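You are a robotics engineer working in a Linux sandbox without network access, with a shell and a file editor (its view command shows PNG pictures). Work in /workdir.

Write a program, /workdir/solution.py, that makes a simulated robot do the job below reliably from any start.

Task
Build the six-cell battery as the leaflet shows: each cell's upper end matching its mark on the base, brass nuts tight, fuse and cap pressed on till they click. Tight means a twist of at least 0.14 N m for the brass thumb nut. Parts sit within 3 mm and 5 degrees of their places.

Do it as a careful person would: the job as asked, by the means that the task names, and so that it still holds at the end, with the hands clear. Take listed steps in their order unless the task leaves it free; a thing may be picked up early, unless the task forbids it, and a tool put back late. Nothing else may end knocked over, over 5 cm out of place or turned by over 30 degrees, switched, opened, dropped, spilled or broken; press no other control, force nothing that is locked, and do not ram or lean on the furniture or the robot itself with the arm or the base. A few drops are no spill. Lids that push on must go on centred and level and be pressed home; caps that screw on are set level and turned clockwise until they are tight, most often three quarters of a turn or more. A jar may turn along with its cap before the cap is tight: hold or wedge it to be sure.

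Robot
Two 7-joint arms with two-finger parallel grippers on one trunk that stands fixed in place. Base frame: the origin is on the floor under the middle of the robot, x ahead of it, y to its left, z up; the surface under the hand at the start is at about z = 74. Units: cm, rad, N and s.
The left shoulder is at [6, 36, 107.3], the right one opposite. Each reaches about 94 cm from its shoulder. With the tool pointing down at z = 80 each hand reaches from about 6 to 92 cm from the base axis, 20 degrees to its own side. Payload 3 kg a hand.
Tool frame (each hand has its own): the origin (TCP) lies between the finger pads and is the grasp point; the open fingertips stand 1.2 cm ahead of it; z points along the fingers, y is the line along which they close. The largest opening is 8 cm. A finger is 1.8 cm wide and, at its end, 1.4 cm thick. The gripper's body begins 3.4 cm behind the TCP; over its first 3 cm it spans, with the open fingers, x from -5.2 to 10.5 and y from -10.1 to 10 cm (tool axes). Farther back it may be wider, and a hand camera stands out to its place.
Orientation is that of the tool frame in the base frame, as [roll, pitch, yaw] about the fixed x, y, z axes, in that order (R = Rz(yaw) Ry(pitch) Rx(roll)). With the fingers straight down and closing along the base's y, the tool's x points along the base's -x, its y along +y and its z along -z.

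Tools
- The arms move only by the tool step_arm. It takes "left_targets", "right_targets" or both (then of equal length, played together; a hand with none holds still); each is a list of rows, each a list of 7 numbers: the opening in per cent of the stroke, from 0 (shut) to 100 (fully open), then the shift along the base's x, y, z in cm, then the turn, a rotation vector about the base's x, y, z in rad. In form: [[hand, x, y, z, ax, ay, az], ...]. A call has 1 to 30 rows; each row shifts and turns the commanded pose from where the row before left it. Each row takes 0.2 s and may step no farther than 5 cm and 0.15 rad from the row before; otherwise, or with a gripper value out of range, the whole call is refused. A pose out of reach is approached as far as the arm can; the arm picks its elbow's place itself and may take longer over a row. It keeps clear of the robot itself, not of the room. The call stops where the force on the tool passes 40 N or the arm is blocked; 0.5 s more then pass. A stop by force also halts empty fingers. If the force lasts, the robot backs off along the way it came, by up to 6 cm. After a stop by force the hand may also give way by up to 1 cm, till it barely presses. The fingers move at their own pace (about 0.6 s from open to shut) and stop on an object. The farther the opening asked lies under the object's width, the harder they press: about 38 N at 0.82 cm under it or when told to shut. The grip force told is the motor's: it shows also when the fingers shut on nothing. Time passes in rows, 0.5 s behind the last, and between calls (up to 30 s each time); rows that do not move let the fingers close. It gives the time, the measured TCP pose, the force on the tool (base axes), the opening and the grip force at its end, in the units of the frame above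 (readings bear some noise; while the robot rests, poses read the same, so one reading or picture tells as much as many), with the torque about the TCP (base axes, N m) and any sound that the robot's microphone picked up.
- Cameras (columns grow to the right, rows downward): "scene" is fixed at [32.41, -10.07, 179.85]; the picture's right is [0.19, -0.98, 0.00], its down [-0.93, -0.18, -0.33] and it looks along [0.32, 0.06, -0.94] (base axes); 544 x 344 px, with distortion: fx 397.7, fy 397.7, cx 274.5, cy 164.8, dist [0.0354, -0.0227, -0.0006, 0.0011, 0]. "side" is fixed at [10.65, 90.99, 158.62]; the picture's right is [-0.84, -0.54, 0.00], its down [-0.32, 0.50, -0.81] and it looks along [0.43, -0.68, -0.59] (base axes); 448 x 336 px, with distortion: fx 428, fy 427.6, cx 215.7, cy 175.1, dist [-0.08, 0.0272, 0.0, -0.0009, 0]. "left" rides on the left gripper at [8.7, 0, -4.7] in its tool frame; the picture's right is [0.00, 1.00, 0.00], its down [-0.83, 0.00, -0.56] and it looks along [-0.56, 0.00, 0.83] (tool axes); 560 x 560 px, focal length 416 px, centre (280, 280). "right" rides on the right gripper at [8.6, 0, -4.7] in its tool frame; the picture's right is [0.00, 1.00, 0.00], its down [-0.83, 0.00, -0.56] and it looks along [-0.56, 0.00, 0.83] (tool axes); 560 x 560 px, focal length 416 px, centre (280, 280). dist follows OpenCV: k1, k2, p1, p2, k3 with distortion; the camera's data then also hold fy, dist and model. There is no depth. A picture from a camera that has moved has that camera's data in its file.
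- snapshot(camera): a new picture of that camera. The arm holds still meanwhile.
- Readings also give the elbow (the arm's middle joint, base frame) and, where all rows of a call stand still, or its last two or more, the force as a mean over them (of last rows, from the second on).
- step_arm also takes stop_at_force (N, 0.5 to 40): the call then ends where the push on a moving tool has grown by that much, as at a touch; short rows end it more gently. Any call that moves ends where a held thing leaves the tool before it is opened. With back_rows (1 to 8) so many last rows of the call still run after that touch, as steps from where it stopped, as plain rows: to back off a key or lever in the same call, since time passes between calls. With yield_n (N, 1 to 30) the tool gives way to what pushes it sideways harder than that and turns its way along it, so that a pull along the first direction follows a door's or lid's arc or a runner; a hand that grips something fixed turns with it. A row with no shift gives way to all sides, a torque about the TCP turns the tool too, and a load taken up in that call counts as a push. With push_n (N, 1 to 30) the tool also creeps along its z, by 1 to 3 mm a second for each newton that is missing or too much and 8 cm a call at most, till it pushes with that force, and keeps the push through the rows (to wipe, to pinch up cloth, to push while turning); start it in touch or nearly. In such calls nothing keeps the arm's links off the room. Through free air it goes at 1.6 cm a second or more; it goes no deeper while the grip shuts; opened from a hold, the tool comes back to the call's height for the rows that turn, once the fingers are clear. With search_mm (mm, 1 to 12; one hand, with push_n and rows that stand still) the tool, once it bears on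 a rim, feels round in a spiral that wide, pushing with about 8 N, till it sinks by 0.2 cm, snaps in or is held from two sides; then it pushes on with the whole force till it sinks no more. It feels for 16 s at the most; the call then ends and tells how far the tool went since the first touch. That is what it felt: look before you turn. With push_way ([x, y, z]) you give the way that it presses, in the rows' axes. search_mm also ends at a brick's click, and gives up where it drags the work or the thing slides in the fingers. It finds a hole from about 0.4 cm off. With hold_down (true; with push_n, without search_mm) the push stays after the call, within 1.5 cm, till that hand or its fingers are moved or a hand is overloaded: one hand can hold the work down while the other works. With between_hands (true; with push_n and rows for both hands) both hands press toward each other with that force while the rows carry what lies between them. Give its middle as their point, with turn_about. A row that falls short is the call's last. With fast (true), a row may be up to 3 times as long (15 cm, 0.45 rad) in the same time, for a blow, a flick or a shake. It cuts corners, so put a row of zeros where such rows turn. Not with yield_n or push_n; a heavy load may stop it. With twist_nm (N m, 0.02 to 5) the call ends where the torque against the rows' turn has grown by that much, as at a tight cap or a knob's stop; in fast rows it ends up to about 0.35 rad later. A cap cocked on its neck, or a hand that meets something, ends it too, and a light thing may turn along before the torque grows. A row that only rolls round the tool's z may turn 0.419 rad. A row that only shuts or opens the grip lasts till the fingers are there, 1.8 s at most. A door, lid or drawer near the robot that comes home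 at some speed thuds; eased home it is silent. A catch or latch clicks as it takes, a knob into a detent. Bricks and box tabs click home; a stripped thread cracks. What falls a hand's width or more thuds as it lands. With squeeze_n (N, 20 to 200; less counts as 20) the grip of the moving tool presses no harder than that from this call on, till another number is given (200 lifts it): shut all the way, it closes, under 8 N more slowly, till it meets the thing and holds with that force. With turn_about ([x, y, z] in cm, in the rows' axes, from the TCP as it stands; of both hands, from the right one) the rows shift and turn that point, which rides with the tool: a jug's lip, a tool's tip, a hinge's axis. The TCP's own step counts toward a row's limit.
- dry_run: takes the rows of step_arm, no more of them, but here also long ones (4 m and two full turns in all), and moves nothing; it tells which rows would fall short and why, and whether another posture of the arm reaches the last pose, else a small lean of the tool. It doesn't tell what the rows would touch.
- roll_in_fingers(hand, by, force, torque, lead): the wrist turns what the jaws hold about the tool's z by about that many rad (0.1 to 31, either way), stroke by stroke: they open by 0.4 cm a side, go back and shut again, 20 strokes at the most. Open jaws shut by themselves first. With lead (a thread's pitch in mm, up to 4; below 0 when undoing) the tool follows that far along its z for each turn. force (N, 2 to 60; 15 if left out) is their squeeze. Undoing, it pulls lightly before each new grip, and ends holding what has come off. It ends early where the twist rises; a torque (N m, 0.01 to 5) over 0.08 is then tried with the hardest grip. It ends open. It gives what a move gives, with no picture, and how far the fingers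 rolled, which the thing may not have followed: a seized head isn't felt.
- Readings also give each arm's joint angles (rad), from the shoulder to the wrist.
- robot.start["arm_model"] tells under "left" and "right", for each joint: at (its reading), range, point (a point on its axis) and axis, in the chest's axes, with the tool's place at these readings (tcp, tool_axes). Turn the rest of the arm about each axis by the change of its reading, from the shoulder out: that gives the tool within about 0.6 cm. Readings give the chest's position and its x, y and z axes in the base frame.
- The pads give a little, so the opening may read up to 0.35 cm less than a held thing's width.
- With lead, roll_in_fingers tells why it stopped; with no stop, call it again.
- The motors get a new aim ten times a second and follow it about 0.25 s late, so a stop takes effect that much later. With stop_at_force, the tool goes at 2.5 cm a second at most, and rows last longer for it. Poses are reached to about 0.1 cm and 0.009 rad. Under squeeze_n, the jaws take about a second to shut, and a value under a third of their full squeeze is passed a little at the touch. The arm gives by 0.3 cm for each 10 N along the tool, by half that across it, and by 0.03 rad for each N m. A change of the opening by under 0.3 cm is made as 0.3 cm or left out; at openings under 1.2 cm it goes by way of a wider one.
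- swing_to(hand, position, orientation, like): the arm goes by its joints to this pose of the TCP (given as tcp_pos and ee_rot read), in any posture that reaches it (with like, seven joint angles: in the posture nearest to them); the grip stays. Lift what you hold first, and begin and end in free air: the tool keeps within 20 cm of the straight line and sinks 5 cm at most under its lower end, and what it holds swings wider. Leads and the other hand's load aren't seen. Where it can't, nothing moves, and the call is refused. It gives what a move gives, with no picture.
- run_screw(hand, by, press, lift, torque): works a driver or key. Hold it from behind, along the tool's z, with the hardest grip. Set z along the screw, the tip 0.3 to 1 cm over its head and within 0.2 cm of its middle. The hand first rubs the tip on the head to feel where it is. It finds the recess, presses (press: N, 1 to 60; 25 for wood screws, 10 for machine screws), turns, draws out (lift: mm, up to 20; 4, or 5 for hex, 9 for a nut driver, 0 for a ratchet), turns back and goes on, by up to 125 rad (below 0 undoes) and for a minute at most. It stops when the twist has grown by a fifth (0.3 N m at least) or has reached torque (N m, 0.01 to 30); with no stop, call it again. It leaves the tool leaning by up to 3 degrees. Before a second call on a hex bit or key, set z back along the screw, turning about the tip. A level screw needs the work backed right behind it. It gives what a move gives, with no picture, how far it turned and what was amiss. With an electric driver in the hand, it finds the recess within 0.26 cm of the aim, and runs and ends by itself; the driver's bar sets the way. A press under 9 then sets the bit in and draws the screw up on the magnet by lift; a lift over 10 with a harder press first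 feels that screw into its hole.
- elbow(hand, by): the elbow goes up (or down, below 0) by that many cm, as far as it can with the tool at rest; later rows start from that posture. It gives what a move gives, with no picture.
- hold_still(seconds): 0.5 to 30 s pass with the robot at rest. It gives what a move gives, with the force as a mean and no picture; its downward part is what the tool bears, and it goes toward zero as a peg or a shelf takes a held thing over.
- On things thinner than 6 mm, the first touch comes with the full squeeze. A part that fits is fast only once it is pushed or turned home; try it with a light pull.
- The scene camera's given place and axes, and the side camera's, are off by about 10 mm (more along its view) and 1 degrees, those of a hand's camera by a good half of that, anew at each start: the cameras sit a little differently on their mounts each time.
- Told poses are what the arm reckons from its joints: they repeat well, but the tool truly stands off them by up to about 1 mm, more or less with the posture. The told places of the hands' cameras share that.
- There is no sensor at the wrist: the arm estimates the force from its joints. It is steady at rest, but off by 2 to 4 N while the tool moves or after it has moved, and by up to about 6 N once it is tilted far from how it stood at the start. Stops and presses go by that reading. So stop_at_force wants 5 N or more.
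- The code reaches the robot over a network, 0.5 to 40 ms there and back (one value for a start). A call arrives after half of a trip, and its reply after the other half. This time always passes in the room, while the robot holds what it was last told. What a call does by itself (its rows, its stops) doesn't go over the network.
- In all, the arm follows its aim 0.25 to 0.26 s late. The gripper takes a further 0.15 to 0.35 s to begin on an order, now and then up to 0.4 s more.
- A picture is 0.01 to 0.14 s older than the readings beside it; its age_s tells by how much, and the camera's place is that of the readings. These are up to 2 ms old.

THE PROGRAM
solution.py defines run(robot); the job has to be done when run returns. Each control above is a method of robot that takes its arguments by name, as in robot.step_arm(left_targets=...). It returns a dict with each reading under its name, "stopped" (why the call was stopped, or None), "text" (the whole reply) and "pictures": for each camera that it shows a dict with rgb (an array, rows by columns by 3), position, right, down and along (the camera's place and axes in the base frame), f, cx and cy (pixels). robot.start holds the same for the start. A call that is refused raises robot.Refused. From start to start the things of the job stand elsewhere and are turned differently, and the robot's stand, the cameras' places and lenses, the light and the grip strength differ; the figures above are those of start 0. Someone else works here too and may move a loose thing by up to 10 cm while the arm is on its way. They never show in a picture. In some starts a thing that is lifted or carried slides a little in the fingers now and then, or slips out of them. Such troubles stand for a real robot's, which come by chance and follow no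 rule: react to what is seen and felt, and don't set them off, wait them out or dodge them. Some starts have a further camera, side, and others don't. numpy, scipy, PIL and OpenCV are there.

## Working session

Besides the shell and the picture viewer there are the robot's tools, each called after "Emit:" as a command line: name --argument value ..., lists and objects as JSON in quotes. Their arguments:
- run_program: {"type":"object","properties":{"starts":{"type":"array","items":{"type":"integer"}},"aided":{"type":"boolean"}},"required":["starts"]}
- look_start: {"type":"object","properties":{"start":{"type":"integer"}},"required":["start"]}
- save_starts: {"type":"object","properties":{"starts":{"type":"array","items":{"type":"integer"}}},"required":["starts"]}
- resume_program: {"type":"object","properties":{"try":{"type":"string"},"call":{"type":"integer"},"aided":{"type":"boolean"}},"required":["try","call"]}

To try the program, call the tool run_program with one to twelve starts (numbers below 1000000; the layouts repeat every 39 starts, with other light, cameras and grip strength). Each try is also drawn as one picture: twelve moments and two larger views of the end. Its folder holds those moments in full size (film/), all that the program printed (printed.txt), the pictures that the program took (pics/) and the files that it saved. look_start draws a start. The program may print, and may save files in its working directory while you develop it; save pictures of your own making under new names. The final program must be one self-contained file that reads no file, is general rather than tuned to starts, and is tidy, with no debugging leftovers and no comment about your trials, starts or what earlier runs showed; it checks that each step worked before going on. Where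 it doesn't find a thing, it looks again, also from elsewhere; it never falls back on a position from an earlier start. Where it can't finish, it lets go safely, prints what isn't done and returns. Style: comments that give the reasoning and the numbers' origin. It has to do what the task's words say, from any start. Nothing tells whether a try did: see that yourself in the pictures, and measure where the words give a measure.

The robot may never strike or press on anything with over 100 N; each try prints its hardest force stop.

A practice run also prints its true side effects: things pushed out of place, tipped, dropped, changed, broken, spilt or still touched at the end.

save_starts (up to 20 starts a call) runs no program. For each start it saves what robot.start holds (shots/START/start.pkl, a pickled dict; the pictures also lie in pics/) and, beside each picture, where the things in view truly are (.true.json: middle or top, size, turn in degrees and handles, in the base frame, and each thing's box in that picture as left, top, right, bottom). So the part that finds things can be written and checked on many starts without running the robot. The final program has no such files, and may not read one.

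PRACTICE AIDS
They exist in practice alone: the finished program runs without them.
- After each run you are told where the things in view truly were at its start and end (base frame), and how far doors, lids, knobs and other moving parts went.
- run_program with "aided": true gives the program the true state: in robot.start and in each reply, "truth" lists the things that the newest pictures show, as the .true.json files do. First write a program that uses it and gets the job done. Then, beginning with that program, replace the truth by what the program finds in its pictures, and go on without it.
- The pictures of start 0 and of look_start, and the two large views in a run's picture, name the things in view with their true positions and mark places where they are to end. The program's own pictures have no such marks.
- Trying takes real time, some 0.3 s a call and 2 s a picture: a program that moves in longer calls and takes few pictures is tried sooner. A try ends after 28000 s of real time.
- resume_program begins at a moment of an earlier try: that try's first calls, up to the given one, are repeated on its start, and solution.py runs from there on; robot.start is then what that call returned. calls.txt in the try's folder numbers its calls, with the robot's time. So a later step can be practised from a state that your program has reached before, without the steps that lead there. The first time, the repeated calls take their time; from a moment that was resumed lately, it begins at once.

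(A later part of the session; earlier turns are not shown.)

```bash
cd /workdir && cat src/h_job.py
```

```text
# ---------------------------------------------------------------------------
# Handling: looking, taking, setting down
# ---------------------------------------------------------------------------

# The left camera's places (x, y) and the tool's lean for looking the bench over; the right
# ones are mirrored. From 42 cm up, they show every place from several sides.
SURVEY = [(36, 32, 14), (36, 18, 14), (36, 4, 14), (46, 4, -18), (46, 18, -18), (46, 32, -18),
          (62, 32, -18), (62, 18, -18), (62, 4, -18)]
# Each further survey looks from a little elsewhere: a shift, and a turn.
ELSEWHERE = [((0, 0, 0), 0), ((4, 6, -4), -20), ((-2, -5, -6), 15), ((6, 10, 2), 30)]


def camera_at(place, yaw, pitch):
    axes = tool_axes(yaw, lean_toward(yaw, pitch))
    return pose(place - axes @ CAMERA[:3, 3], axes)


def rough_base(views):
    """The base's pose, give or take a half turn, from views whose cameras are not yet calibrated.

    The cover and the leaflet's pictures are of its colour, so its shape is fitted, to one view at a time."""
    found = []
    for guess, _ in proposals(BASE, views, 3):
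        fits = [confirm(BASE, [view], at_height(guess, TABLE), [1, 1, 1, 0.01, 0.01, 0.1], (1.5, 1, 0.5, 0.25, 0.1))
                for view in best_views(BASE, views, guess)]
        if fits:
            where = max(fits, key=lambda fit: fit[1])[0]
            found.append((level((*where[:2, 3], TABLE), yaw_of(where)), np.mean([score for _, score in fits])))
    log('ROUGH', [(w[:2, 3], round(s, 2)) for w, s in found])  #DBG
    if not found:
        raise Trouble('the base was not found')
    return max(found, key=lambda fit: fit[1])[0]


def marks_agree(views, base):
    """Whether the marks on the base read as the leaflet has them: red for plus, black for minus."""
    area = block_points((-0.75, 0.75), (MARK_Y - 0.3, MARK_Y + 0.3), (1, 1), 0.15)
    for x, kind in zip(CELL_X, MARKS):
        points = apply(base, area + (x, 0, 0))
        colours = np.hstack([view.colours(view.project(points)[None])[:, view.sees(points)] for view in views])
        if not colours.size or (likeness(colours, 'red').sum() > likeness(colours, 'black').sum()) != (kind is PLUS):
            return False
    return True


class Handling:
    def __init__(self, robot):
        self.rig = Rig(robot)
        self.arms = [Arm(self.rig, side) for side in ('left', 'right')]
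        self.arms[1].other, self.arms[0].other = self.arms
        self.bench = Bench(self.arms)
        self.surveys, self.done = 0, 0

    def go(self, arm, target):
        """Up, across and down to the target, or to the lowest place over it that is 1.5 cm clear."""
        arm.other.park()
        relief = self.bench.relief(arm.load)
        heights = np.maximum(relief.wide, relief.clutter)
        points = np.vstack([HAND, finger_points(arm.opening)])
        if arm.load:
            points = np.vstack([points, apply(arm.held, arm.load.kind.surface[::10])])

        def lack(tool):
            return max(1.5 - headroom(heights, apply(tool, points)), 0)

        target = shifted(target, lack(target) * EZ)
        if distance(arm.aim[:2, 3], target[:2, 3]) > 15 and arm.load is not self.bench.battery:
            # On a long way, keep over a standing cell's height: one may have been moved.
            heights = np.maximum(heights, 7.6)
        for top in np.arange(min(arm.aim[2, 3], target[2, 3]), 112, 1.0):
            up, over = (at_height(end, max(end[2, 3], top)) for end in (arm.aim, target))
            if not any(lack(tool) > 0.05 for tool in [up, *arm.path(up, over, 1.5)]):
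                break
        # A row's pause at each corner keeps the arm from cutting it.
        corners = [corner for corner, end in ((up, arm.aim), (over, target)) if corner[2, 3] > end[2, 3] + 0.01] * 2
        arm.move(*sorted(corners, key=lambda corner: corner is over), target)

    def views_from(self, arm, tool, spread):
        """Two views, from spread cm to both sides of a tool pose, the nearer one first."""
        places = [tool @ pose((0, y, 0)) for y in (-spread, spread)]
        views = []
        for place in sorted(places, key=lambda place: distance(place[:3, 3], arm.aim[:3, 3])):
            # At the end of its reach the arm looks from a little nearer.
            inward = unit((arm.shoulder - place[:3, 3]) * (1, 1, 0))
            self.go(arm, shifted(place, inward * max(1.5 - arm.reach_left(place), 0)))
            views.append(arm.look())
        return views

    def calibrate(self, arm, views, base):
        """Learn the error of a camera's mount from views all round the base."""
        camera = arm.camera

        def fitted(guess, views):
            camera.mount = np.eye(4)
            # The mount's shift and its turn nearly make up for each other, so the fit settles slowly.
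            where, share = fit(BASE.shape, views, guess, [1, 1, 0.002, 0.003, 0.003, 0.1],
                               (1.5, 1, *(0.5, 0.25, 0.1, 0.05) * 3), with_mount=True)
            return where, share * painted_share(BASE, views, where)

        middle = base[:3, 3] + 3 * EZ
        # Turning the wrist shows the mount's error across the tool, leaning it the error along it.
        stands = [(0, 26), (-24, 30), (14, 34), (-12, 24), (-30, 26), (0, 36), (-34, 34)]
        close = []
        for k, wrist in enumerate((-145, -100, -50, 0, 50, 100, 145)[::arm.sign]):
            for pitch, span in stands[k % 3:] + stands[:k % 3]:
                tool = camera_at(middle, arm.bearing(middle) + (wrist - 45 * arm.sign) * DEG, pitch * DEG)
                tool = shifted(tool, -span * (tool @ CAMERA)[:3, 2])
                hand = apply(tool, np.vstack([HAND, TIP * EZ]))
                # The room isn't mapped yet, so the hand stays high and well short of the leaflets.
                if arm.might_reach(tool) and hand[:, 2].min() > 89 and np.all(hand[:, 0] < 58 + hand[:, 2] / 4):
                    arm.move(tool)
                    close.append(arm.look())
                    break
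        arm.park()
        views = close + best_views(BASE, [view for view in views if view.camera is camera], base)
        guess = max((base, base @ level((0, 0, 0), np.pi)), key=lambda guess: fitted(guess, views)[1])
        where, score = fitted(guess, views)
        worst = min(painted_share(BASE, [view], where) for view in close)
        log('CAL', arm.side, len(close), round(score, 2), round(worst, 2), difference(np.eye(4), camera.mount), difference(CAMERA, camera.seat)[:3], marks_agree(views, where))  #DBG
        if score < BASE.floor or worst < 0.4 or not marks_agree(views, where):
            raise Trouble('the base did not look the same from all sides')
        camera.calibrated = True

    def find_battery(self, views):
        """Find the base with all that is on it so far, and tell its ends apart."""
        before = self.bench.battery
        found = search(BUILT[self.done], views, 1, [], [before.pose] if before else [])
        if not found:
            raise Trouble('the base was not found')
        # Once parts hide its marks, it is taken to point the way it did.
        ends = [level((*found[0].middle[:2], TABLE), yaw_of(found[0].pose) + flip) for flip in (0, np.pi)]
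        ends = [end for end in ends if (end[:3, 0] @ before.pose[:3, 0] > 0 if self.done else marks_agree(views, end))]
        if not ends:
            raise Trouble('the marks on the base could not be read')
        self.bench.battery = found[0]
        self.bench.battery.pose = ends[0]

    def missing(self, kind):
        """How many parts of a kind are neither on the battery, nor in a hand, nor seen on the bench."""
        parts = [*self.bench.loose, *[arm.load for arm in self.arms if arm.load]]
        return sum(step.kind is kind for step in STEPS[self.done:]) - sum(part.kind is kind for part in parts)

    def survey(self, placed=()):
        """Look the whole bench over. placed are parts that may be on the battery, as steps."""
        shift, yaw = ELSEWHERE[self.surveys % len(ELSEWHERE)]
        self.surveys += 1
        views, bench = [], self.bench
        for arm in self.arms[::-1]:
            arm.park()
        for arm in self.arms:
            own = []
            if not arm.load and arm.opening < STROKE:
                arm.grip(STROKE)
            for x, y, pitch in SURVEY:
                arm.swing(camera_at(np.add((x, y, 116), shift) * (1, arm.sign, 1), arm.sign * yaw * DEG, pitch * DEG))
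                own.append(arm.look())
            arm.park()
            if not arm.camera.calibrated:
                arm.camera.white = table_colour([view.rgb for view in own])
            views += own
        for arm in self.arms:
            if not arm.camera.calibrated:
                self.calibrate(arm, views, rough_base(views))
        log('SURVEYED')  #DBG
        self.find_battery(views)
        known = [bench.battery, *[Part(step.kind, step.place(bench.battery.pose, step.seat)) for step in placed]]
        before, bench.loose = bench.loose, []

        def find(kind, **how):
            decoys = [part for part in bench.decoys if part.kind is kind]
            bench.loose += search(kind, views, self.missing(kind), known + bench.loose + decoys, **how)

        for kind in KIT:
            find(kind, last_seen=[part.pose for part in before if part.kind is kind])
        # What is not found upright may have toppled, or been taken for a decoy by mistake.
        for kind in (*CELLS, *SMALL):
            find(kind, lie=kind.lies()[1])
        bench.decoys = [part for part in bench.decoys if not self.missing(part.kind)]
        bench.room = Room(views, known + bench.loose, bench.room)
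        report(self)  #DBG

    def inspect(self, arm, grasp):
        """Measure a part from close by."""
        part, kind, hidden_by = grasp.part, grasp.part.kind, self.bench.hiding(grasp.part)
        arm.opening = max(grasp.opening, 6)
        views = self.views_from(arm, grasp.tool @ pose((0, 0, -9)), 4)
        where, score = match(kind, views, part.pose, 0.6, hidden_by)
        if kind in SMALL and score > PRESENT:
            where = likeliest_lie(kind, views, where, hidden_by)
        score = confirm(kind, views, where, [0.01] * 6, (0.07,), hidden_by)[1]
        log('INSPECT', kind.name, round(score, 2), where[:3, 3], round(tilt_of(where) / DEG), difference(part.pose, where))  #DBG
        if score < 1.25 * kind.floor:
            self.bench.loose.remove(part)
            self.bench.decoys.append(part)
            raise Trouble(f'the {kind.name} is not where it seemed to be')
        # The camera looks at a slant, so an error in height is one in place too; a shelf's height is exact.
        frame = kind.rest_frame(where)
        shelf = TABLE + min(SHELVES[:2], key=lambda shelf: abs(TABLE + shelf - frame[2, 3]))
        part.square = tilt_of(frame) < 7 * DEG and frame[2, 3] < shelf + 0.3
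        if kind in SMALL and part.square:
            where = kind.flat(where, shelf)
            where = fit(kind.shape, views, where, [0.3, 0.3, 1e-3, 1e-4, 1e-4, 0.05 if kind.alike else 1e-3],
                        (0.3, 0.15, 0.07), hidden_by, kind.rest_frame(where))[0]
        part.pose, part.inspected = kind.over_table(where), True

    def take(self, arm, grasp):
        part = grasp.part
        before = grasp.tool @ pose((0, 0, -3))
        arm.opening = grasp.opening
        self.go(arm, before)
        if not arm.move(before, stop_at_force=8):
            raise self.bench.setback(grasp, f'the hand did not get to the {part.kind.name}')
        # One more look, from so near that little can change before the fingers shut.
        view, hidden_by = arm.look(), self.bench.hiding(part)
        where, score = confirm(part.kind, [view], part.pose, [0.2, 0.2, 0.003, 0.001, 0.001, 0.01],
                               (0.2, 0.1, 0.05), hidden_by, level(part.middle, 0))
        if view.sees(part.points, hidden_by).mean() < 0.3:
            where, score = part.pose, 1.0
        log('TAKE', arm.side, part.kind.name, round(score, 2), 'cost', round(grasp.cost, 1), 'lean', round(lean_of(grasp.tool) / DEG), grasp.square, difference(part.pose, where))  #DBG
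        if score < PRESENT:
            raise self.bench.setback(grasp, f'the {part.kind.name} is no longer where it was')
        tool = shifted(grasp.tool, apply(where, part.kind.middle) - part.middle)
        # If a finger lands on something, it may still fit in beside the part with 2 mm to spare.
        for opening in (grasp.opening, grasp.opening - 0.8):
            if opening < arm.opening:
                arm.grip(opening)
            if arm.move(tool, pace=0.3, stop_at_force=7):
                break
            if distance(arm.pose[:3, 3], tool[:3, 3]) < min(0.35, grasp.bite / 2):
                arm.move(arm.aim @ pose((0, 0, -0.1)))
                break
            arm.move(tool @ pose((0, 0, -3)))
        else:
            raise self.bench.setback(grasp, f'the fingers met something beside the {part.kind.name}')
        as_it_lay = inverse(arm.pose) @ where
        width = arm.grip(0, squeeze_n=200)
        log('GRIP', width, grasp.width)  #DBG
        # Held by two edges, a part reads wider; the pads give by up to 0.35.
        if not max(grasp.width - 0.5, 0.25) < width < grasp.width + 0.8:
            arm.grip(grasp.opening)
            arm.move(before)
            raise self.bench.setback(grasp, f'the fingers did not get hold of the {part.kind.name}')
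        # The jaws centre the part between them; along them it stays where it was.
        off = apply(as_it_lay, part.kind.middle) - apply(grasp.held, part.kind.middle)
        arm.load, arm.held = part, shifted(grasp.held, off * (1, 0, 1) * grasp.square)
        part.square &= grasp.square
        if part is not self.bench.battery:
            self.bench.loose.remove(part)
            # Slowly, until a cell is out of its rack.
            arm.move(shifted(arm.aim, 3.5 * EZ), pace=1.2)
            self.measure_load(arm, as_it_lay)

    def measure_load(self, arm, *other_guesses):
        """See how the part sits in the fingers. Gives the view, with the part hiding what is behind it."""
        view, kind = arm.look(past_load=False), arm.load.kind
        pads = view.tool @ pose((0, 0, 0.6))
        # A cell or the fuse may be partly in its hole.
        hidden_by = self.bench.battery.solids(-0.06) if kind in (*CELLS, FUSE) else ()

        def fitted(held, spread, frame=pads, reaches=(0.3, 0.15, 0.07, 0.04)):
            where, merit = confirm(kind, [view], view.tool @ held, spread, reaches, hidden_by, frame)
            return inverse(view.tool) @ where, merit

        held, score = arm.held, 0.0
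        if kind in SMALL and arm.load.square:
            # One view tells a small part's distance and lean poorly. They are known better from
            # how it was taken, so at first it is only thought to have slid down.
            up = (view.tool @ arm.held)[:3, 2]
            across = unit(np.cross(pads[:3, 1], up))
            frame = pose(pads[:3, 3], np.column_stack([across, np.cross(up, across), up]))
            spread = [0.03 if kind is FUSE else 0.002, 0.05, 0.2, 0.001, 0.001, 0.02 if kind.alike else 0.001]
            # Narrow searches from several starts, as the battery behind it is full of edges.
            held, score = max((fitted(arm.held @ pose(-slide * EZ), spread, frame, (0.15, 0.07, 0.04))
                               for slide in (0, -0.15, 0.15, 0.3, 0.5)), key=lambda fit: fit[1])
            score *= 1.5
        # Between flat pads a part can slide along them and swing about the line of closing.
        slid = [pose((x, 0, 0.6 + z), turn(swing * EY)) @ pose((0, 0, -0.6)) @ arm.held
                for swing in (0, 0.12, -0.12, 0.3, -0.3, 0.6, -0.6) for x, z in ((0, 0), (0, 0.5), (0.5, 0), (-0.5, 0))]
        k = -1  #DBG
        for k, guess in enumerate([slid[0], *other_guesses, *slid[1:]]):
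            if score > PLAIN:
                break
            askew = 0.1 if 0 < k <= len(other_guesses) else 0.01
            found, merit = fitted(guess, [0.3, 0.1, 0.3, askew, 0.1, askew])
            # A small box looks much the same after a swing, so a swing has to earn its place.
            merit *= 1 - 0.6 * min(np.linalg.norm(difference(arm.held, found)[3:]), 0.6) * (k > len(other_guesses))
            if merit > score:
                held, score, arm.load.square = found, merit, False
        change = inverse(arm.held @ pose(kind.middle)) @ held @ pose(kind.middle)  #DBG
        log('HELD', kind.name, round(score, 2), k, difference(np.eye(4), change))  #DBG
        if score < PRESENT:
            raise Trouble(f'the {kind.name} could not be made out in the fingers')
        arm.held = held
        view.solids += Part(kind, view.tool @ held).solids()
        return view

    def drag(self, arm, tool, shift):
        """Bear on a part with the shut fingertips, and draw it over the table."""
        arm.opening = 0
        self.go(arm, shifted(tool, EZ))
        arm.move(shifted(tool, -0.3 * EZ), pace=0.3, stop_at_force=6)
        arm.move(shifted(arm.aim, shift), pace=0.5, push_n=7, push_way=[0, 0, -1])
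        arm.move(shifted(arm.aim, 3 * EZ), pace=1.5)

    def let_go(self, arm):
        if arm.load:
            arm.load = None
            arm.grip(arm.width + 1.3)
        arm.move(shifted(arm.aim, 3 * EZ), pace=1.5)

    def set_down(self, arm, tool):
        part = arm.load
        self.go(arm, tool)
        if part is not self.bench.battery:
            # It may have slid on the way. Then the tool stops that much higher; a swing needs a new plan.
            before = arm.held
            self.measure_load(arm)
            if part.kind in CELLS and np.linalg.norm(difference(before, arm.held)[3:]) > 5 * DEG:
                return
            low = [apply(tool @ held, part.kind.corners)[:, 2].min() for held in (before, arm.held)]
            tool = shifted(tool, max(low[0] - low[1], 0) * EZ)
        arm.move(shifted(tool, 0.05 * EZ), pace=0.5, stop_at_force=6)
        part.pose = part.kind.flat(arm.pose @ arm.held, TABLE)
        part.inspected = False
        log('DOWN', part.kind.name, part.pose[:3, 3], round(yaw_of(part.pose) / DEG))  #DBG
        if part is not self.bench.battery:
            self.bench.loose.append(part)
        self.let_go(arm)
```

```bash
cd /workdir && cat src/i_build.py src/z_run.py src/_dbg.py
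```

```text
# ---------------------------------------------------------------------------
# Building the battery
# ---------------------------------------------------------------------------

# The posts' thread moves a nut by this much for each turn; a stroke uses most of the wrist's range.
PITCH, NUT_STROKE = 0.08, 300 * DEG
# The TCP over a nut's underside, so that the fingertips keep 2 mm off the cover, and the opening round it.
NUT_GRIP, NUT_OPENING = 1.4 * EZ, 3.0
# The task asks for 0.14 N m; half as much again allows for the robot's estimate of it.
TIGHT = 0.22
# Where a part is aimed when it didn't go in: off by most of the 1 mm that the chamfers catch, and
# first across the line of closing, which is the way that the camera looks and measures worst.
# Each row is for one hold: a part that is set down and taken afresh is known best.
AIMS = [[(0, 0), (0.09, 0), (-0.09, 0)], [(0, 0), (0, 0.09), (0, -0.09)], [(0, 0), (0.18, 0), (-0.18, 0)]]


class Job(Handling):
    def __init__(self, robot):
        super().__init__(robot)
        # Whether the bench has to be looked over, and whether this step's part has been let go in its place.
        self.stale, self.released = True, False
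        self.tight, self.misses = False, 0

    def locate(self, views, hidden_by=(), firm=False):
        """Measure the battery. Once the cover is on, it is the top that matters, not the base.

        firm takes its height and level as known, which leaves less doubt about its place."""
        battery = self.bench.battery
        covered = any(step.kind is COVER for step in STEPS[:self.done])
        shape = [prism for prism in battery.kind.shape if prism.high > 8.9 or not covered]
        hidden_by = [*hidden_by, *self.bench.hiding(battery)]
        guess = level((*battery.pose[:2, 3], TABLE), yaw_of(battery.pose))
        spread = np.array([1, 1, 0.002, 1e-4, 1e-4, 0.1] if firm else [1, 1, 0.5, 0.015, 0.015, 0.1])
        where, score = guess, 0.0
        for reaches in ((0.6, 0.3, 0.15, 0.07, 0.05), (1.8, 1.2, 0.6, 0.3, 0.15, 0.07, 0.05)):
            found = confirm(battery.kind, views, guess, spread * reaches[0], reaches, hidden_by,
                            guess @ pose((0, 0, 9 * covered)), shape)
            where, score = max((where, score), found, key=lambda fit: fit[1])
            if score > 2 * PRESENT:
                break
        log('LOCATE', len(views), round(score, 2), round(score, 2), where[:3, 3], difference(battery.pose, where))  #DBG
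        if score < PRESENT:
            raise Trouble('the battery is no longer where it was')
        battery.pose = where

    def height_of(self, step, where):
        """How high the higher foot of a part stands over the base's underside."""
        return apply(inverse(self.bench.battery.pose), step.feet(where))[:, 2].max()

    def put_on(self, arm, step):
        """Put the part in the hand in its place. False if that can't be done as it is held."""
        battery = self.bench.battery
        for aim in AIMS[self.misses % len(AIMS)]:
            # A small part that was not taken squarely from a flat top is measured poorly,
            # so it is only tried like that when taking it afresh has not helped.
            if step.kind in SMALL and not arm.load.square and self.misses < 3:
                break
            put = self.bench.best_put(arm, step)
            log('PUT', arm.side, step.kind.name, aim, put)  #DBG
            if not put:
                return False
            spin, release = put

            def tool_at(z):
                tool = step.place(battery.pose, z, spin) @ inverse(arm.held)
                return shifted(tool, aim[0] * np.cross(tool[:3, 1], EZ) + aim[1] * tool[:3, 1])

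            over = max(step.mouth, POST_TOP) + 1.0
            views = self.views_from(arm, tool_at(over) @ pose((0, 0, -2.5)), 6)
            self.locate(views, firm=step.kind in SMALL)
            self.go(arm, tool_at(over))
            self.measure_load(arm)
            arm.move(tool_at(over))
            if not arm.move(tool_at(step.mouth + 0.45), pace=1, stop_at_force=8):
                continue
            # Part and battery are now in one picture, so the camera's errors are the same for both.
            self.locate([*views, self.measure_load(arm)], firm=step.kind in SMALL)
            arm.settle(tool_at(step.mouth + 0.45), step.feet(arm.held))
            log('AT', apply(inverse(battery.pose), step.feet(arm.pose @ arm.held)).ravel())  #DBG
            # The arm gives by 0.03 cm for each newton, so it is aimed that much past the seat.
            last = release if release > step.seat else step.seat - 0.03 * step.force - 0.1
            first = step.mouth - 2 * step.bite if step.kind.long else last
            self.rig.heard = ''
            arm.move(shifted(arm.aim, (first - step.mouth - 0.45) * EZ), pace=0.2, stop_at_force=step.force)
            # A strip that has missed a post swings in the fingers with hardly any force, so look.
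            self.measure_load(arm)
            height = self.height_of(step, arm.pose @ arm.held)
            log('IN', round(height, 2), self.rig.clicked)  #DBG
            if height < step.mouth - step.bite or self.rig.clicked:
                if step.kind.long:
                    now = self.height_of(step, arm.aim @ arm.held)
                    arm.move(shifted(arm.aim, (last - now) * EZ), pace=0.5, stop_at_force=step.force)
                    log('DOWN TO', round(self.height_of(step, arm.pose @ arm.held), 2))  #DBG
                self.released = True
                if step.kind is NUT:
                    # Of the 0.5 cm down to the cover, half is enough to have it safely on the thread.
                    arm.load = None
                    self.run_down(arm, self.stroke(arm, (arm.pose @ arm.held)[:3, 3], NUT_STROKE)[0], 0.2)
                self.let_go(arm)
                return True
            arm.move(shifted(arm.aim, 1.5 * EZ), pace=0.5)
        self.misses += 1
        return False

    def over_battery(self, step, z, arm=None, yaws=(0, 1, 2, 3), x=None):
        """The handiest arm and upright tool pose at a height over a step's place, clear of the posts."""
        battery, relief = self.bench.battery.pose, self.bench.relief()
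        options = []
        for other, k in itertools.product(self.arms, yaws):
            place = apply(battery, (step.x if x is None else x, 0, z))
            tool = pose(place, tool_axes(yaw_of(battery) + k * np.pi / 2))
            if other.might_reach(tool) and headroom(relief.wide, apply(tool, HAND)) > 0.1:
                turn_to = abs(other.wrist_turn(tool) - other.wrist_turn(other.aim))
                options.append((strain(other, tool) + 0.1 * turn_to + other.parked, other, tool))
        if not options:
            raise Trouble(f'no hand can get over the {step.kind.name}')
        return min(options, key=lambda option: option[0])[1:]

    def seen_on(self, step):
        """The pose in which this step's part is seen on the battery, or None."""
        battery, kind = self.bench.battery, step.kind
        arm, tool = self.over_battery(step, max(step.seat, 5) + 9.5, yaws=(1, 3) if kind in (FUSE, CAP) else (0, 2))
        arm.opening = STROKE
        views = self.views_from(arm, tool, 6)
        self.locate(views, Part(kind, step.place(battery.pose, step.seat)).solids(), kind in (FUSE, CAP))
        hidden_by = [prism.solid(battery.pose, -0.06) for prism in battery.kind.shape]
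        best = None, 0.0
        for z in np.arange(step.seat, step.mouth + 0.1, 0.4):
            guess = step.place(battery.pose, z)
            where, share = fit(kind.shape, views, guess, [0.1, 0.1, 0.3, 0.02, 0.05, 0.02 if kind.alike else 0.001],
                               (0.25, 0.12, 0.06), hidden_by, guess @ inverse(step.upright))
            # The battery is full of edges, so here the paint counts in full.
            best = max(best, (where, share * painted_share(kind, views, where, hidden_by)), key=lambda fit: fit[1])
            if best[1] > 1.9 * kind.floor:
                break
        log('SEEN', kind.name, round(best[1], 2), best[0] is not None and apply(inverse(battery.pose), step.feet(best[0])).ravel())  #DBG
        return best[0] if best[1] > 0.6 * kind.floor else None

    def press(self, step, where, force):
        """Push a part home with the shut fingertips, a strip at its higher end."""
        feet = apply(inverse(self.bench.battery.pose), step.feet(where))
        x = 4 * np.sign(feet[feet[:, 2].argmax(), 0]) if step.kind.long else step.x
        x = FUSE_X if step.kind is BOARD and x > 0 else x
        top = max(prism.high for prism in step.shape if np.abs(prism.points[:, 0] - x).min() < 1.1)
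        arm, tool = self.over_battery(step, top + TIP, yaws=(1, 3) if step.kind in (FUSE, CAP) else (0, 2), x=x)
        above = shifted(tool, (feet[:, 2].max() - step.seat + 0.8) * EZ)
        arm.opening = 0
        self.go(arm, above)
        arm.move(above, stop_at_force=8)
        arm.move(shifted(tool, -(0.03 * force + 0.1) * EZ), pace=0.2, stop_at_force=force)
        log('PRESSED', force, round(arm.pose[2, 3] - tool[2, 3], 2), self.rig.clicked)  #DBG
        arm.move(above)

    def check(self, step):
        """Whether this step's part is in its place, after pressing it home if need be."""
        for force in (20, 28, 34, None):
            where = self.seen_on(step)
            if where is None:
                return False
            over = self.height_of(step, where) - step.seat
            over -= QUICK * (step.kind is NUT)  #DBG
            # A nut is tightened later, and the next strip pushes the link strip down. A catch takes
            # hold up to 2.5 mm over its seat, and the height is measured to a millimetre or so.
            caught = step.kind in (FUSE, CAP) and self.rig.clicked
            seated = over < {NUT: 0.42, LINK: 2.0}.get(step.kind, 0.36 if caught else 0.22)
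            if seated and (caught or step.kind not in (FUSE, CAP) or force is None):
                return True
            if force and step.kind is NUT:
                self.screw_down(step, 0.25)
            elif force:
                self.press(step, where, force)
        raise Failure(f'the {step.kind.name} stays {over:.1f} cm over its seat')

    def see_nut(self, arm, guess):
        """The nut between the open fingers: the middle of its underside."""
        view = arm.look()
        where, score = confirm(NUT, [view], pose(guess), [0.2, 0.2, 0.1, 0.003, 0.003, 0.001], (0.25, 0.12, 0.05, 0.03))
        log('NUT', round(score, 2), apply(inverse(self.bench.battery.pose), where[:3, 3]))  #DBG
        if score < 0.7 * PRESENT:
            raise Trouble('the nut is not where it was')
        # One view tells the height poorly, but the nut can't be under its seat.
        return np.maximum(where[:3, 3], (-np.inf, -np.inf, self.bench.battery.pose[2, 3] + NUT_SEAT))

    def grip_nut(self, arm, nut, angle, squeeze):
        """Shut the fingers on the nut, with the wrist turned back for a stroke of that angle."""
        arm.move(pose(nut + NUT_GRIP, arm.aim[:3, :3]))
        arm.move(pose(nut + NUT_GRIP, arm.upright(nut, angle / 2)))
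        arm.grip(0, squeeze_n=squeeze)

    def stroke(self, arm, nut, angle, pace=0.41, twist=0.3):
        """Turn the nut in the fingers clockwise and open them.

        Gives where the nut is then, and whether the twist stopped the stroke."""
        # 4 N from above make the thread catch. A row that only rolls the tool may turn 0.419 rad.
        arm.move(shifted(arm.aim, -0.12 * EZ))
        count = int(angle / pace) + 1
        before = arm.pose  #DBG
        free = arm.follow([arm.aim @ level((0, 0, 0), angle * (k + 1) / count) for k in range(count)], twist_nm=twist)
        log('STROKE', round(angle, 2), free, round(wrap(yaw_of(before) - yaw_of(arm.pose)), 2), arm.reading('gripper_force'))  #DBG
        arm.grip(NUT_OPENING)
        return self.see_nut(arm, nut - PITCH * angle / (2 * np.pi) * EZ), not free

    def run_down(self, arm, nut, depth):
        """Screw the nut between the open fingers so much further down its post.

        The lightest grip slips on a seated nut before the battery turns along."""
        count = int(depth / PITCH * 2 * np.pi / NUT_STROKE + 0.9)
        for _ in range(count):
            if QUICK: break  #DBG
            angle = min(depth / PITCH * 2 * np.pi / count, NUT_STROKE)
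            self.grip_nut(arm, nut, angle, 20)
            nut, _ = self.stroke(arm, nut, angle)
        return nut

    def reach_for_nut(self, step):
        """Bring open fingers round a nut on its post. Gives the arm, the nut's place and its gap over the cover."""
        where = self.seen_on(step)
        if where is None:
            raise Trouble('a nut was not seen on its post')
        arm, _ = self.over_battery(step, step.seat + 1.4)
        tool = pose(where[:3, 3] + NUT_GRIP, arm.upright(where[:3, 3], 0))
        arm.opening = NUT_OPENING
        self.go(arm, tool)
        arm.move(tool, pace=1, stop_at_force=8)
        return arm, self.see_nut(arm, where[:3, 3]), self.height_of(step, where) - step.seat

    def screw_down(self, step, gap):
        """Screw a nut down till about that gap is left under it."""
        arm, nut, now = self.reach_for_nut(step)
        self.run_down(arm, nut, now - gap)
        self.let_go(arm)

    def tighten(self, step):
        """Seat a nut, then turn it with the hardest grip till the twist has stopped the wrist twice.

        The strokes are short, as the battery may turn along from some 0.25 N m on. A weak grip
        slips at about that twist, so a nut that stays seated through all rounds is tight as well."""
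        arm, nut, gap = self.reach_for_nut(step)
        nut, stops = self.run_down(arm, nut, gap + PITCH / 4), 0
        for _ in range(6):
            self.grip_nut(arm, nut, 0, 200)
            nut, stopped = self.stroke(arm, nut, 0.7, 0.14, TIGHT)
            truth(self, 'nut')  #DBG
            stops += stopped
            if stops == 2:
                break
            if not stopped:
                nut = self.run_down(arm, nut, 0.8 * PITCH)
        self.let_go(arm)
        where = self.seen_on(step)
        if where is None or self.height_of(step, where) > step.seat + 0.12:
            raise Trouble('a nut did not come down on the cover')

    def tighten_nuts(self):
        """The stack rests on the cells, 2 cm inside the posts, so one nut alone would lever its far
        end up. Hence neither is tightened before the other is nearly down, and the first one again."""
        first, second = [step for step in STEPS if step.kind is NUT]
        if QUICK: self.tight = True; return True  #DBG
        self.screw_down(second, PITCH / 2)
        for step in (first, second, first):
            self.tighten(step)
        self.tight = True
        return True

    def fetch(self, step, parts):
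        """One move toward having one of the parts in a hand."""
        pick = self.bench.next_pick(step, parts)
        if not pick or pick[0] > 4 * self.bench.DETOUR:
            drag = next(filter(None, map(self.bench.best_drag, parts)), None)
            log('DRAG', pick and pick[0], drag and (drag[0], drag[1].side, drag[2][:3, 3], drag[2][:3, 2], drag[3]))  #DBG
            if drag and (not pick or drag[0] + 3 * self.bench.DETOUR < pick[0]):
                self.stale = True
                return self.drag(*drag[1:])
        if not pick:
            raise Trouble(f'there is no way to take the {parts[0].kind.name}')
        _, arm, grasp = pick
        log('PICK', round(pick[0], 2), arm.side, grasp.part.kind.name)  #DBG
        if grasp.part.inspected:
            self.take(arm, grasp)
        else:
            self.inspect(arm, grasp)

    def set_aside(self, arm, step):
        spot = self.bench.staging_spot(arm, step)
        if not spot:
            raise Trouble(f'there is no room to set the {arm.load.kind.name} down')
        log('STAGE', round(spot[0], 2))  #DBG
        self.set_down(arm, spot[1])

    def holder(self):
        return next((arm for arm in self.arms if arm.load), None)

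    def place_base(self):
        """One move toward having the base where both hands can work on it. True when it is."""
        if RESUME: return True  #DBG
        site = self.bench.better_site()
        if site and not site[1].part.inspected:
            self.inspect(*site[:2])
            return False
        if site:
            arm, grasp, tool = site
            self.take(arm, grasp)
            try:
                self.set_down(arm, tool)
            finally:
                self.stale = True
        return True

    def clear_site(self):
        """One move toward having no part so near the base that the battery would hem it in."""
        if RESUME: return True  #DBG
        if self.holder():
            self.set_aside(self.holder(), None)
            return False
        parts = [part for part in self.bench.hemmed_in() if self.bench.any_pick(part, self.bench.relief(part))]
        if parts:
            self.fetch(None, parts)
        return not parts

    def advance(self):
        """One move toward the next step's part being in its place. True when it is."""
        step, arm = STEPS[self.done], self.holder()
        if self.released:
            if not self.check(step):
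                self.released = False
                raise Trouble(f'the {step.kind.name} did not stay in its place')
            self.done, self.released, self.misses = self.done + 1, False, 0
            self.bench.battery.kind = BUILT[self.done]
            truth(self, step.kind.name)  #DBG
            return True
        if not arm:
            parts = [part for part in self.bench.loose if part.kind is step.kind]
            if not parts:
                raise Trouble(f'the {step.kind.name} was not found')
            # A toppled one comes first, before the battery grows and hems it in.
            self.fetch(step, [part for part in parts if toppled(part.pose)] or parts)
        elif arm.load.kind is not step.kind or not self.put_on(arm, step):
            self.set_aside(arm, step)
        return False

    def persist(self, move):
        """Repeat a move until it says that it is done, looking the bench over after any trouble."""
        troubles = []
        for _ in range(60):
            checkpoint(self)  #DBG
            try:
                if self.stale:
                    self.survey(STEPS[self.done:][:self.released])
                    self.stale = False
                for arm in self.arms:
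                    arm.straighten()
                if move():
                    return
            except (Trouble, self.rig.robot.Refused) as trouble:
                log('TROUBLE', trouble)  #DBG
                truth(self, 'all')  #DBG
                self.stale = True
                troubles.append(str(trouble))
                if len(troubles) > 11:
                    break
        raise Failure(troubles[-1] if troubles else 'the moves led nowhere')

    def build(self):
        self.persist(self.place_base)
        self.persist(self.clear_site)
        for step in STEPS[self.done:]:
            if step.kind is FUSE and not self.tight:
                self.persist(self.tighten_nuts)
            self.persist(self.advance)

    def withdraw(self):
        """Set down whatever a hand still holds, and take both hands well clear."""
        for arm in sorted(self.arms, key=lambda arm: arm.parked):
            try:
                if arm.load:
                    self.set_aside(arm, None)
            except (Trouble, self.rig.robot.Refused) as trouble:
                print(f'While setting down: {trouble}.')
            arm.park()
def run(robot):
    robot = prepare(robot)  #DBG
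    job = Job(robot)
    restore(job)  #DBG
    try:
        job.build()
        print('The battery is built.')
    except (Failure, robot.Refused) as failure:
        left = [step.kind.name for step in STEPS[job.done:]] + ['tightening the nuts'] * (not job.tight)
        print(f'Stopped because {failure}. Not done: {", ".join(left)}.')
    job.withdraw()
    truth(job, 'all')  #DBG
import pickle as _pickle, time as _time, re as _re
np.set_printoptions(precision=3, suppress=True, linewidth=200)
_T0 = _time.time()
_KEPT = []
def log(*a):
    with open('log.txt', 'a') as f:
        print(f'{_time.time()-_T0:6.1f}', *a, file=f)
def brief(r, a=None):
    sides = [s for s in ('left', 'right') if a is None or s + '_targets' in a or a.get('hand') == s]
    t = r.get('text', '')
    extra = [l for l in t.split('\n') if not _re.match(r'(left|right)[_ ]|time_s|chest', l)]
    return f"t={r.get('time_s')} " + ' '.join(f"{s[0].upper()}{r.get(s+'_tcp_pos')} F{r.get(s+'_ft_force')} w{r.get(s+'_width')} J{np.round(r.get(s+'_joint angles'),1).tolist()}" for s in sides) + ' | ' + ' / '.join(extra)[:700]
def keep(arm, picture):
    _KEPT.append(dict(side=arm.side, pic={k: v for k, v in picture.items() if k != 'rgb'}, tool=arm.pose, width=arm.width, mount=arm.camera.mount.copy(), seat=arm.camera.seat, white=arm.camera.white))
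    _pickle.dump(_KEPT, open('kept.pkl', 'wb'))
    log('    picture', len(_KEPT) - 1, arm.side)
QUICK = False
def report(job):
    b = job.bench
    log('FOUND', ' '.join(f"{p.kind.name[:5]}{np.round(p.middle,1)}t{tilt_of(p.pose)/DEG:.0f}s{getattr(p,'score',0):.2f}" for p in (b.battery, *b.loose)))
    _pickle.dump(dict(parts=[(p.kind.name, p.pose) for p in (b.battery, *b.loose)], room=b.room.__dict__,
                      cameras={a.side: (a.camera.mount, a.camera.white) for a in job.arms}), open(f'bench{job.surveys}.pkl', 'wb'))
def truth(job, word):
    r = job.rig.robot.snapshot(camera='scene')
    if 'truth' in r:
        log('TRUTH', ' '.join(f"{t['name'].replace('battery ','').replace('lithium ','').replace('brass thumb ','')}{t['centre']}y{t.get('yaw',0):.0f}t{t.get('tilt')}" for t in r['truth'] if any(w in t['name'] for w in (('battery base', 'link', 'cell', 'contact', 'battery cover', 'brass', 'fuse', 'socket cap') if word == 'all' else (word.split()[-1], 'battery base')))))
class Counting:
    def __init__(self, robot, first=0):
        self._robot, self.calls, self.Refused, self.start = robot, first, robot.Refused, robot.start
        globals()["_T0"] = _time.time()
    def __getattr__(self, name):
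        def call(**k):
            self.calls += 1
            if _time.time() - _T0 > LIMIT and not getattr(Counting, 'over', 0):
                Counting.over = 1
                raise Failure('out of real time')
            r = getattr(self._robot, name)(**k)
            if name == 'dry_run' and 'every row' not in r['text']: log('    DRY', r['text'][:200].replace('\n', ' '))
            return r
        return call
LIMIT = 1500
def _pack(p):
    return p and (BUILT.index(p.kind) if p.kind in BUILT else p.kind.name, {k: v for k, v in p.__dict__.items() if k != 'kind'})
def _unpack(t):
    if not t: return None
    p = Part(BUILT[t[0]] if isinstance(t[0], int) else [k for k in KIT if k.name == t[0]][0], None)
    p.__dict__.update(t[1])
    return p
def checkpoint(job):
    b, n = job.bench, job.rig.robot.calls
    if b.room is None: return
    log('STATE', n, job.done)
    _pickle.dump(dict(job={k: v for k, v in job.__dict__.items() if k not in ('rig', 'arms', 'bench')}, heard=job.rig.heard[-2000:],
        battery=_pack(b.battery), loose=[_pack(p) for p in b.loose], blocked=b.blocked, decoys=[_pack(p) for p in b.decoys], room=f'bench{job.surveys}.pkl',
        arms=[dict(opening=a.opening, camera=a.camera.__dict__, load=_pack(a.load), held=a.held, bias=a.bias, equations=a.equations, aim=a.aim) for a in job.arms]), open(f'state{n}.pkl', 'wb'))
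def prepare(robot):
    robot = Counting(robot, RESUME[1] if RESUME else 0)
    if RESUME:
        l, r = robot.snapshot(camera='left'), robot.snapshot(camera='right')
        robot.start = {**robot.hold_still(seconds=0.5), 'pictures': {**l['pictures'], **r['pictures']}}
    return robot
def restore(job):
    if not RESUME: return
    folder, n = RESUME
    s = _pickle.load(open(f'{folder}/state{n}.pkl', 'rb')); b = job.bench
    job.__dict__.update(s['job']); job.rig.heard = s['heard']
    b.battery, b.loose, b.blocked = _unpack(s['battery']), [_unpack(t) for t in s['loose']], s['blocked']
    b.decoys = [_unpack(t) for t in s.get("decoys", [])]
    b.room = Room.__new__(Room); b.room.__dict__ = _pickle.load(open(f"{folder}/{s['room']}", 'rb'))['room']
    b.room.__dict__.setdefault('pairs', 0)
    for a, t in zip(job.arms, s['arms']):
        a.opening, a.load, a.held = t["opening"], _unpack(t["load"]), t["held"]
        a.bias, a.equations = t.get('bias', a.bias), t.get('equations', a.equations)
        a.aim = a.pose if t["aim"] is None or distance(t["aim"][:3, 3], a.pose[:3, 3]) > 0.3 else t["aim"]; a.camera.__dict__.update(t['camera'])
        if a.load and a.load.kind in BUILT: a.load = b.battery
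    report(job)
    return job
RESUME = None
```

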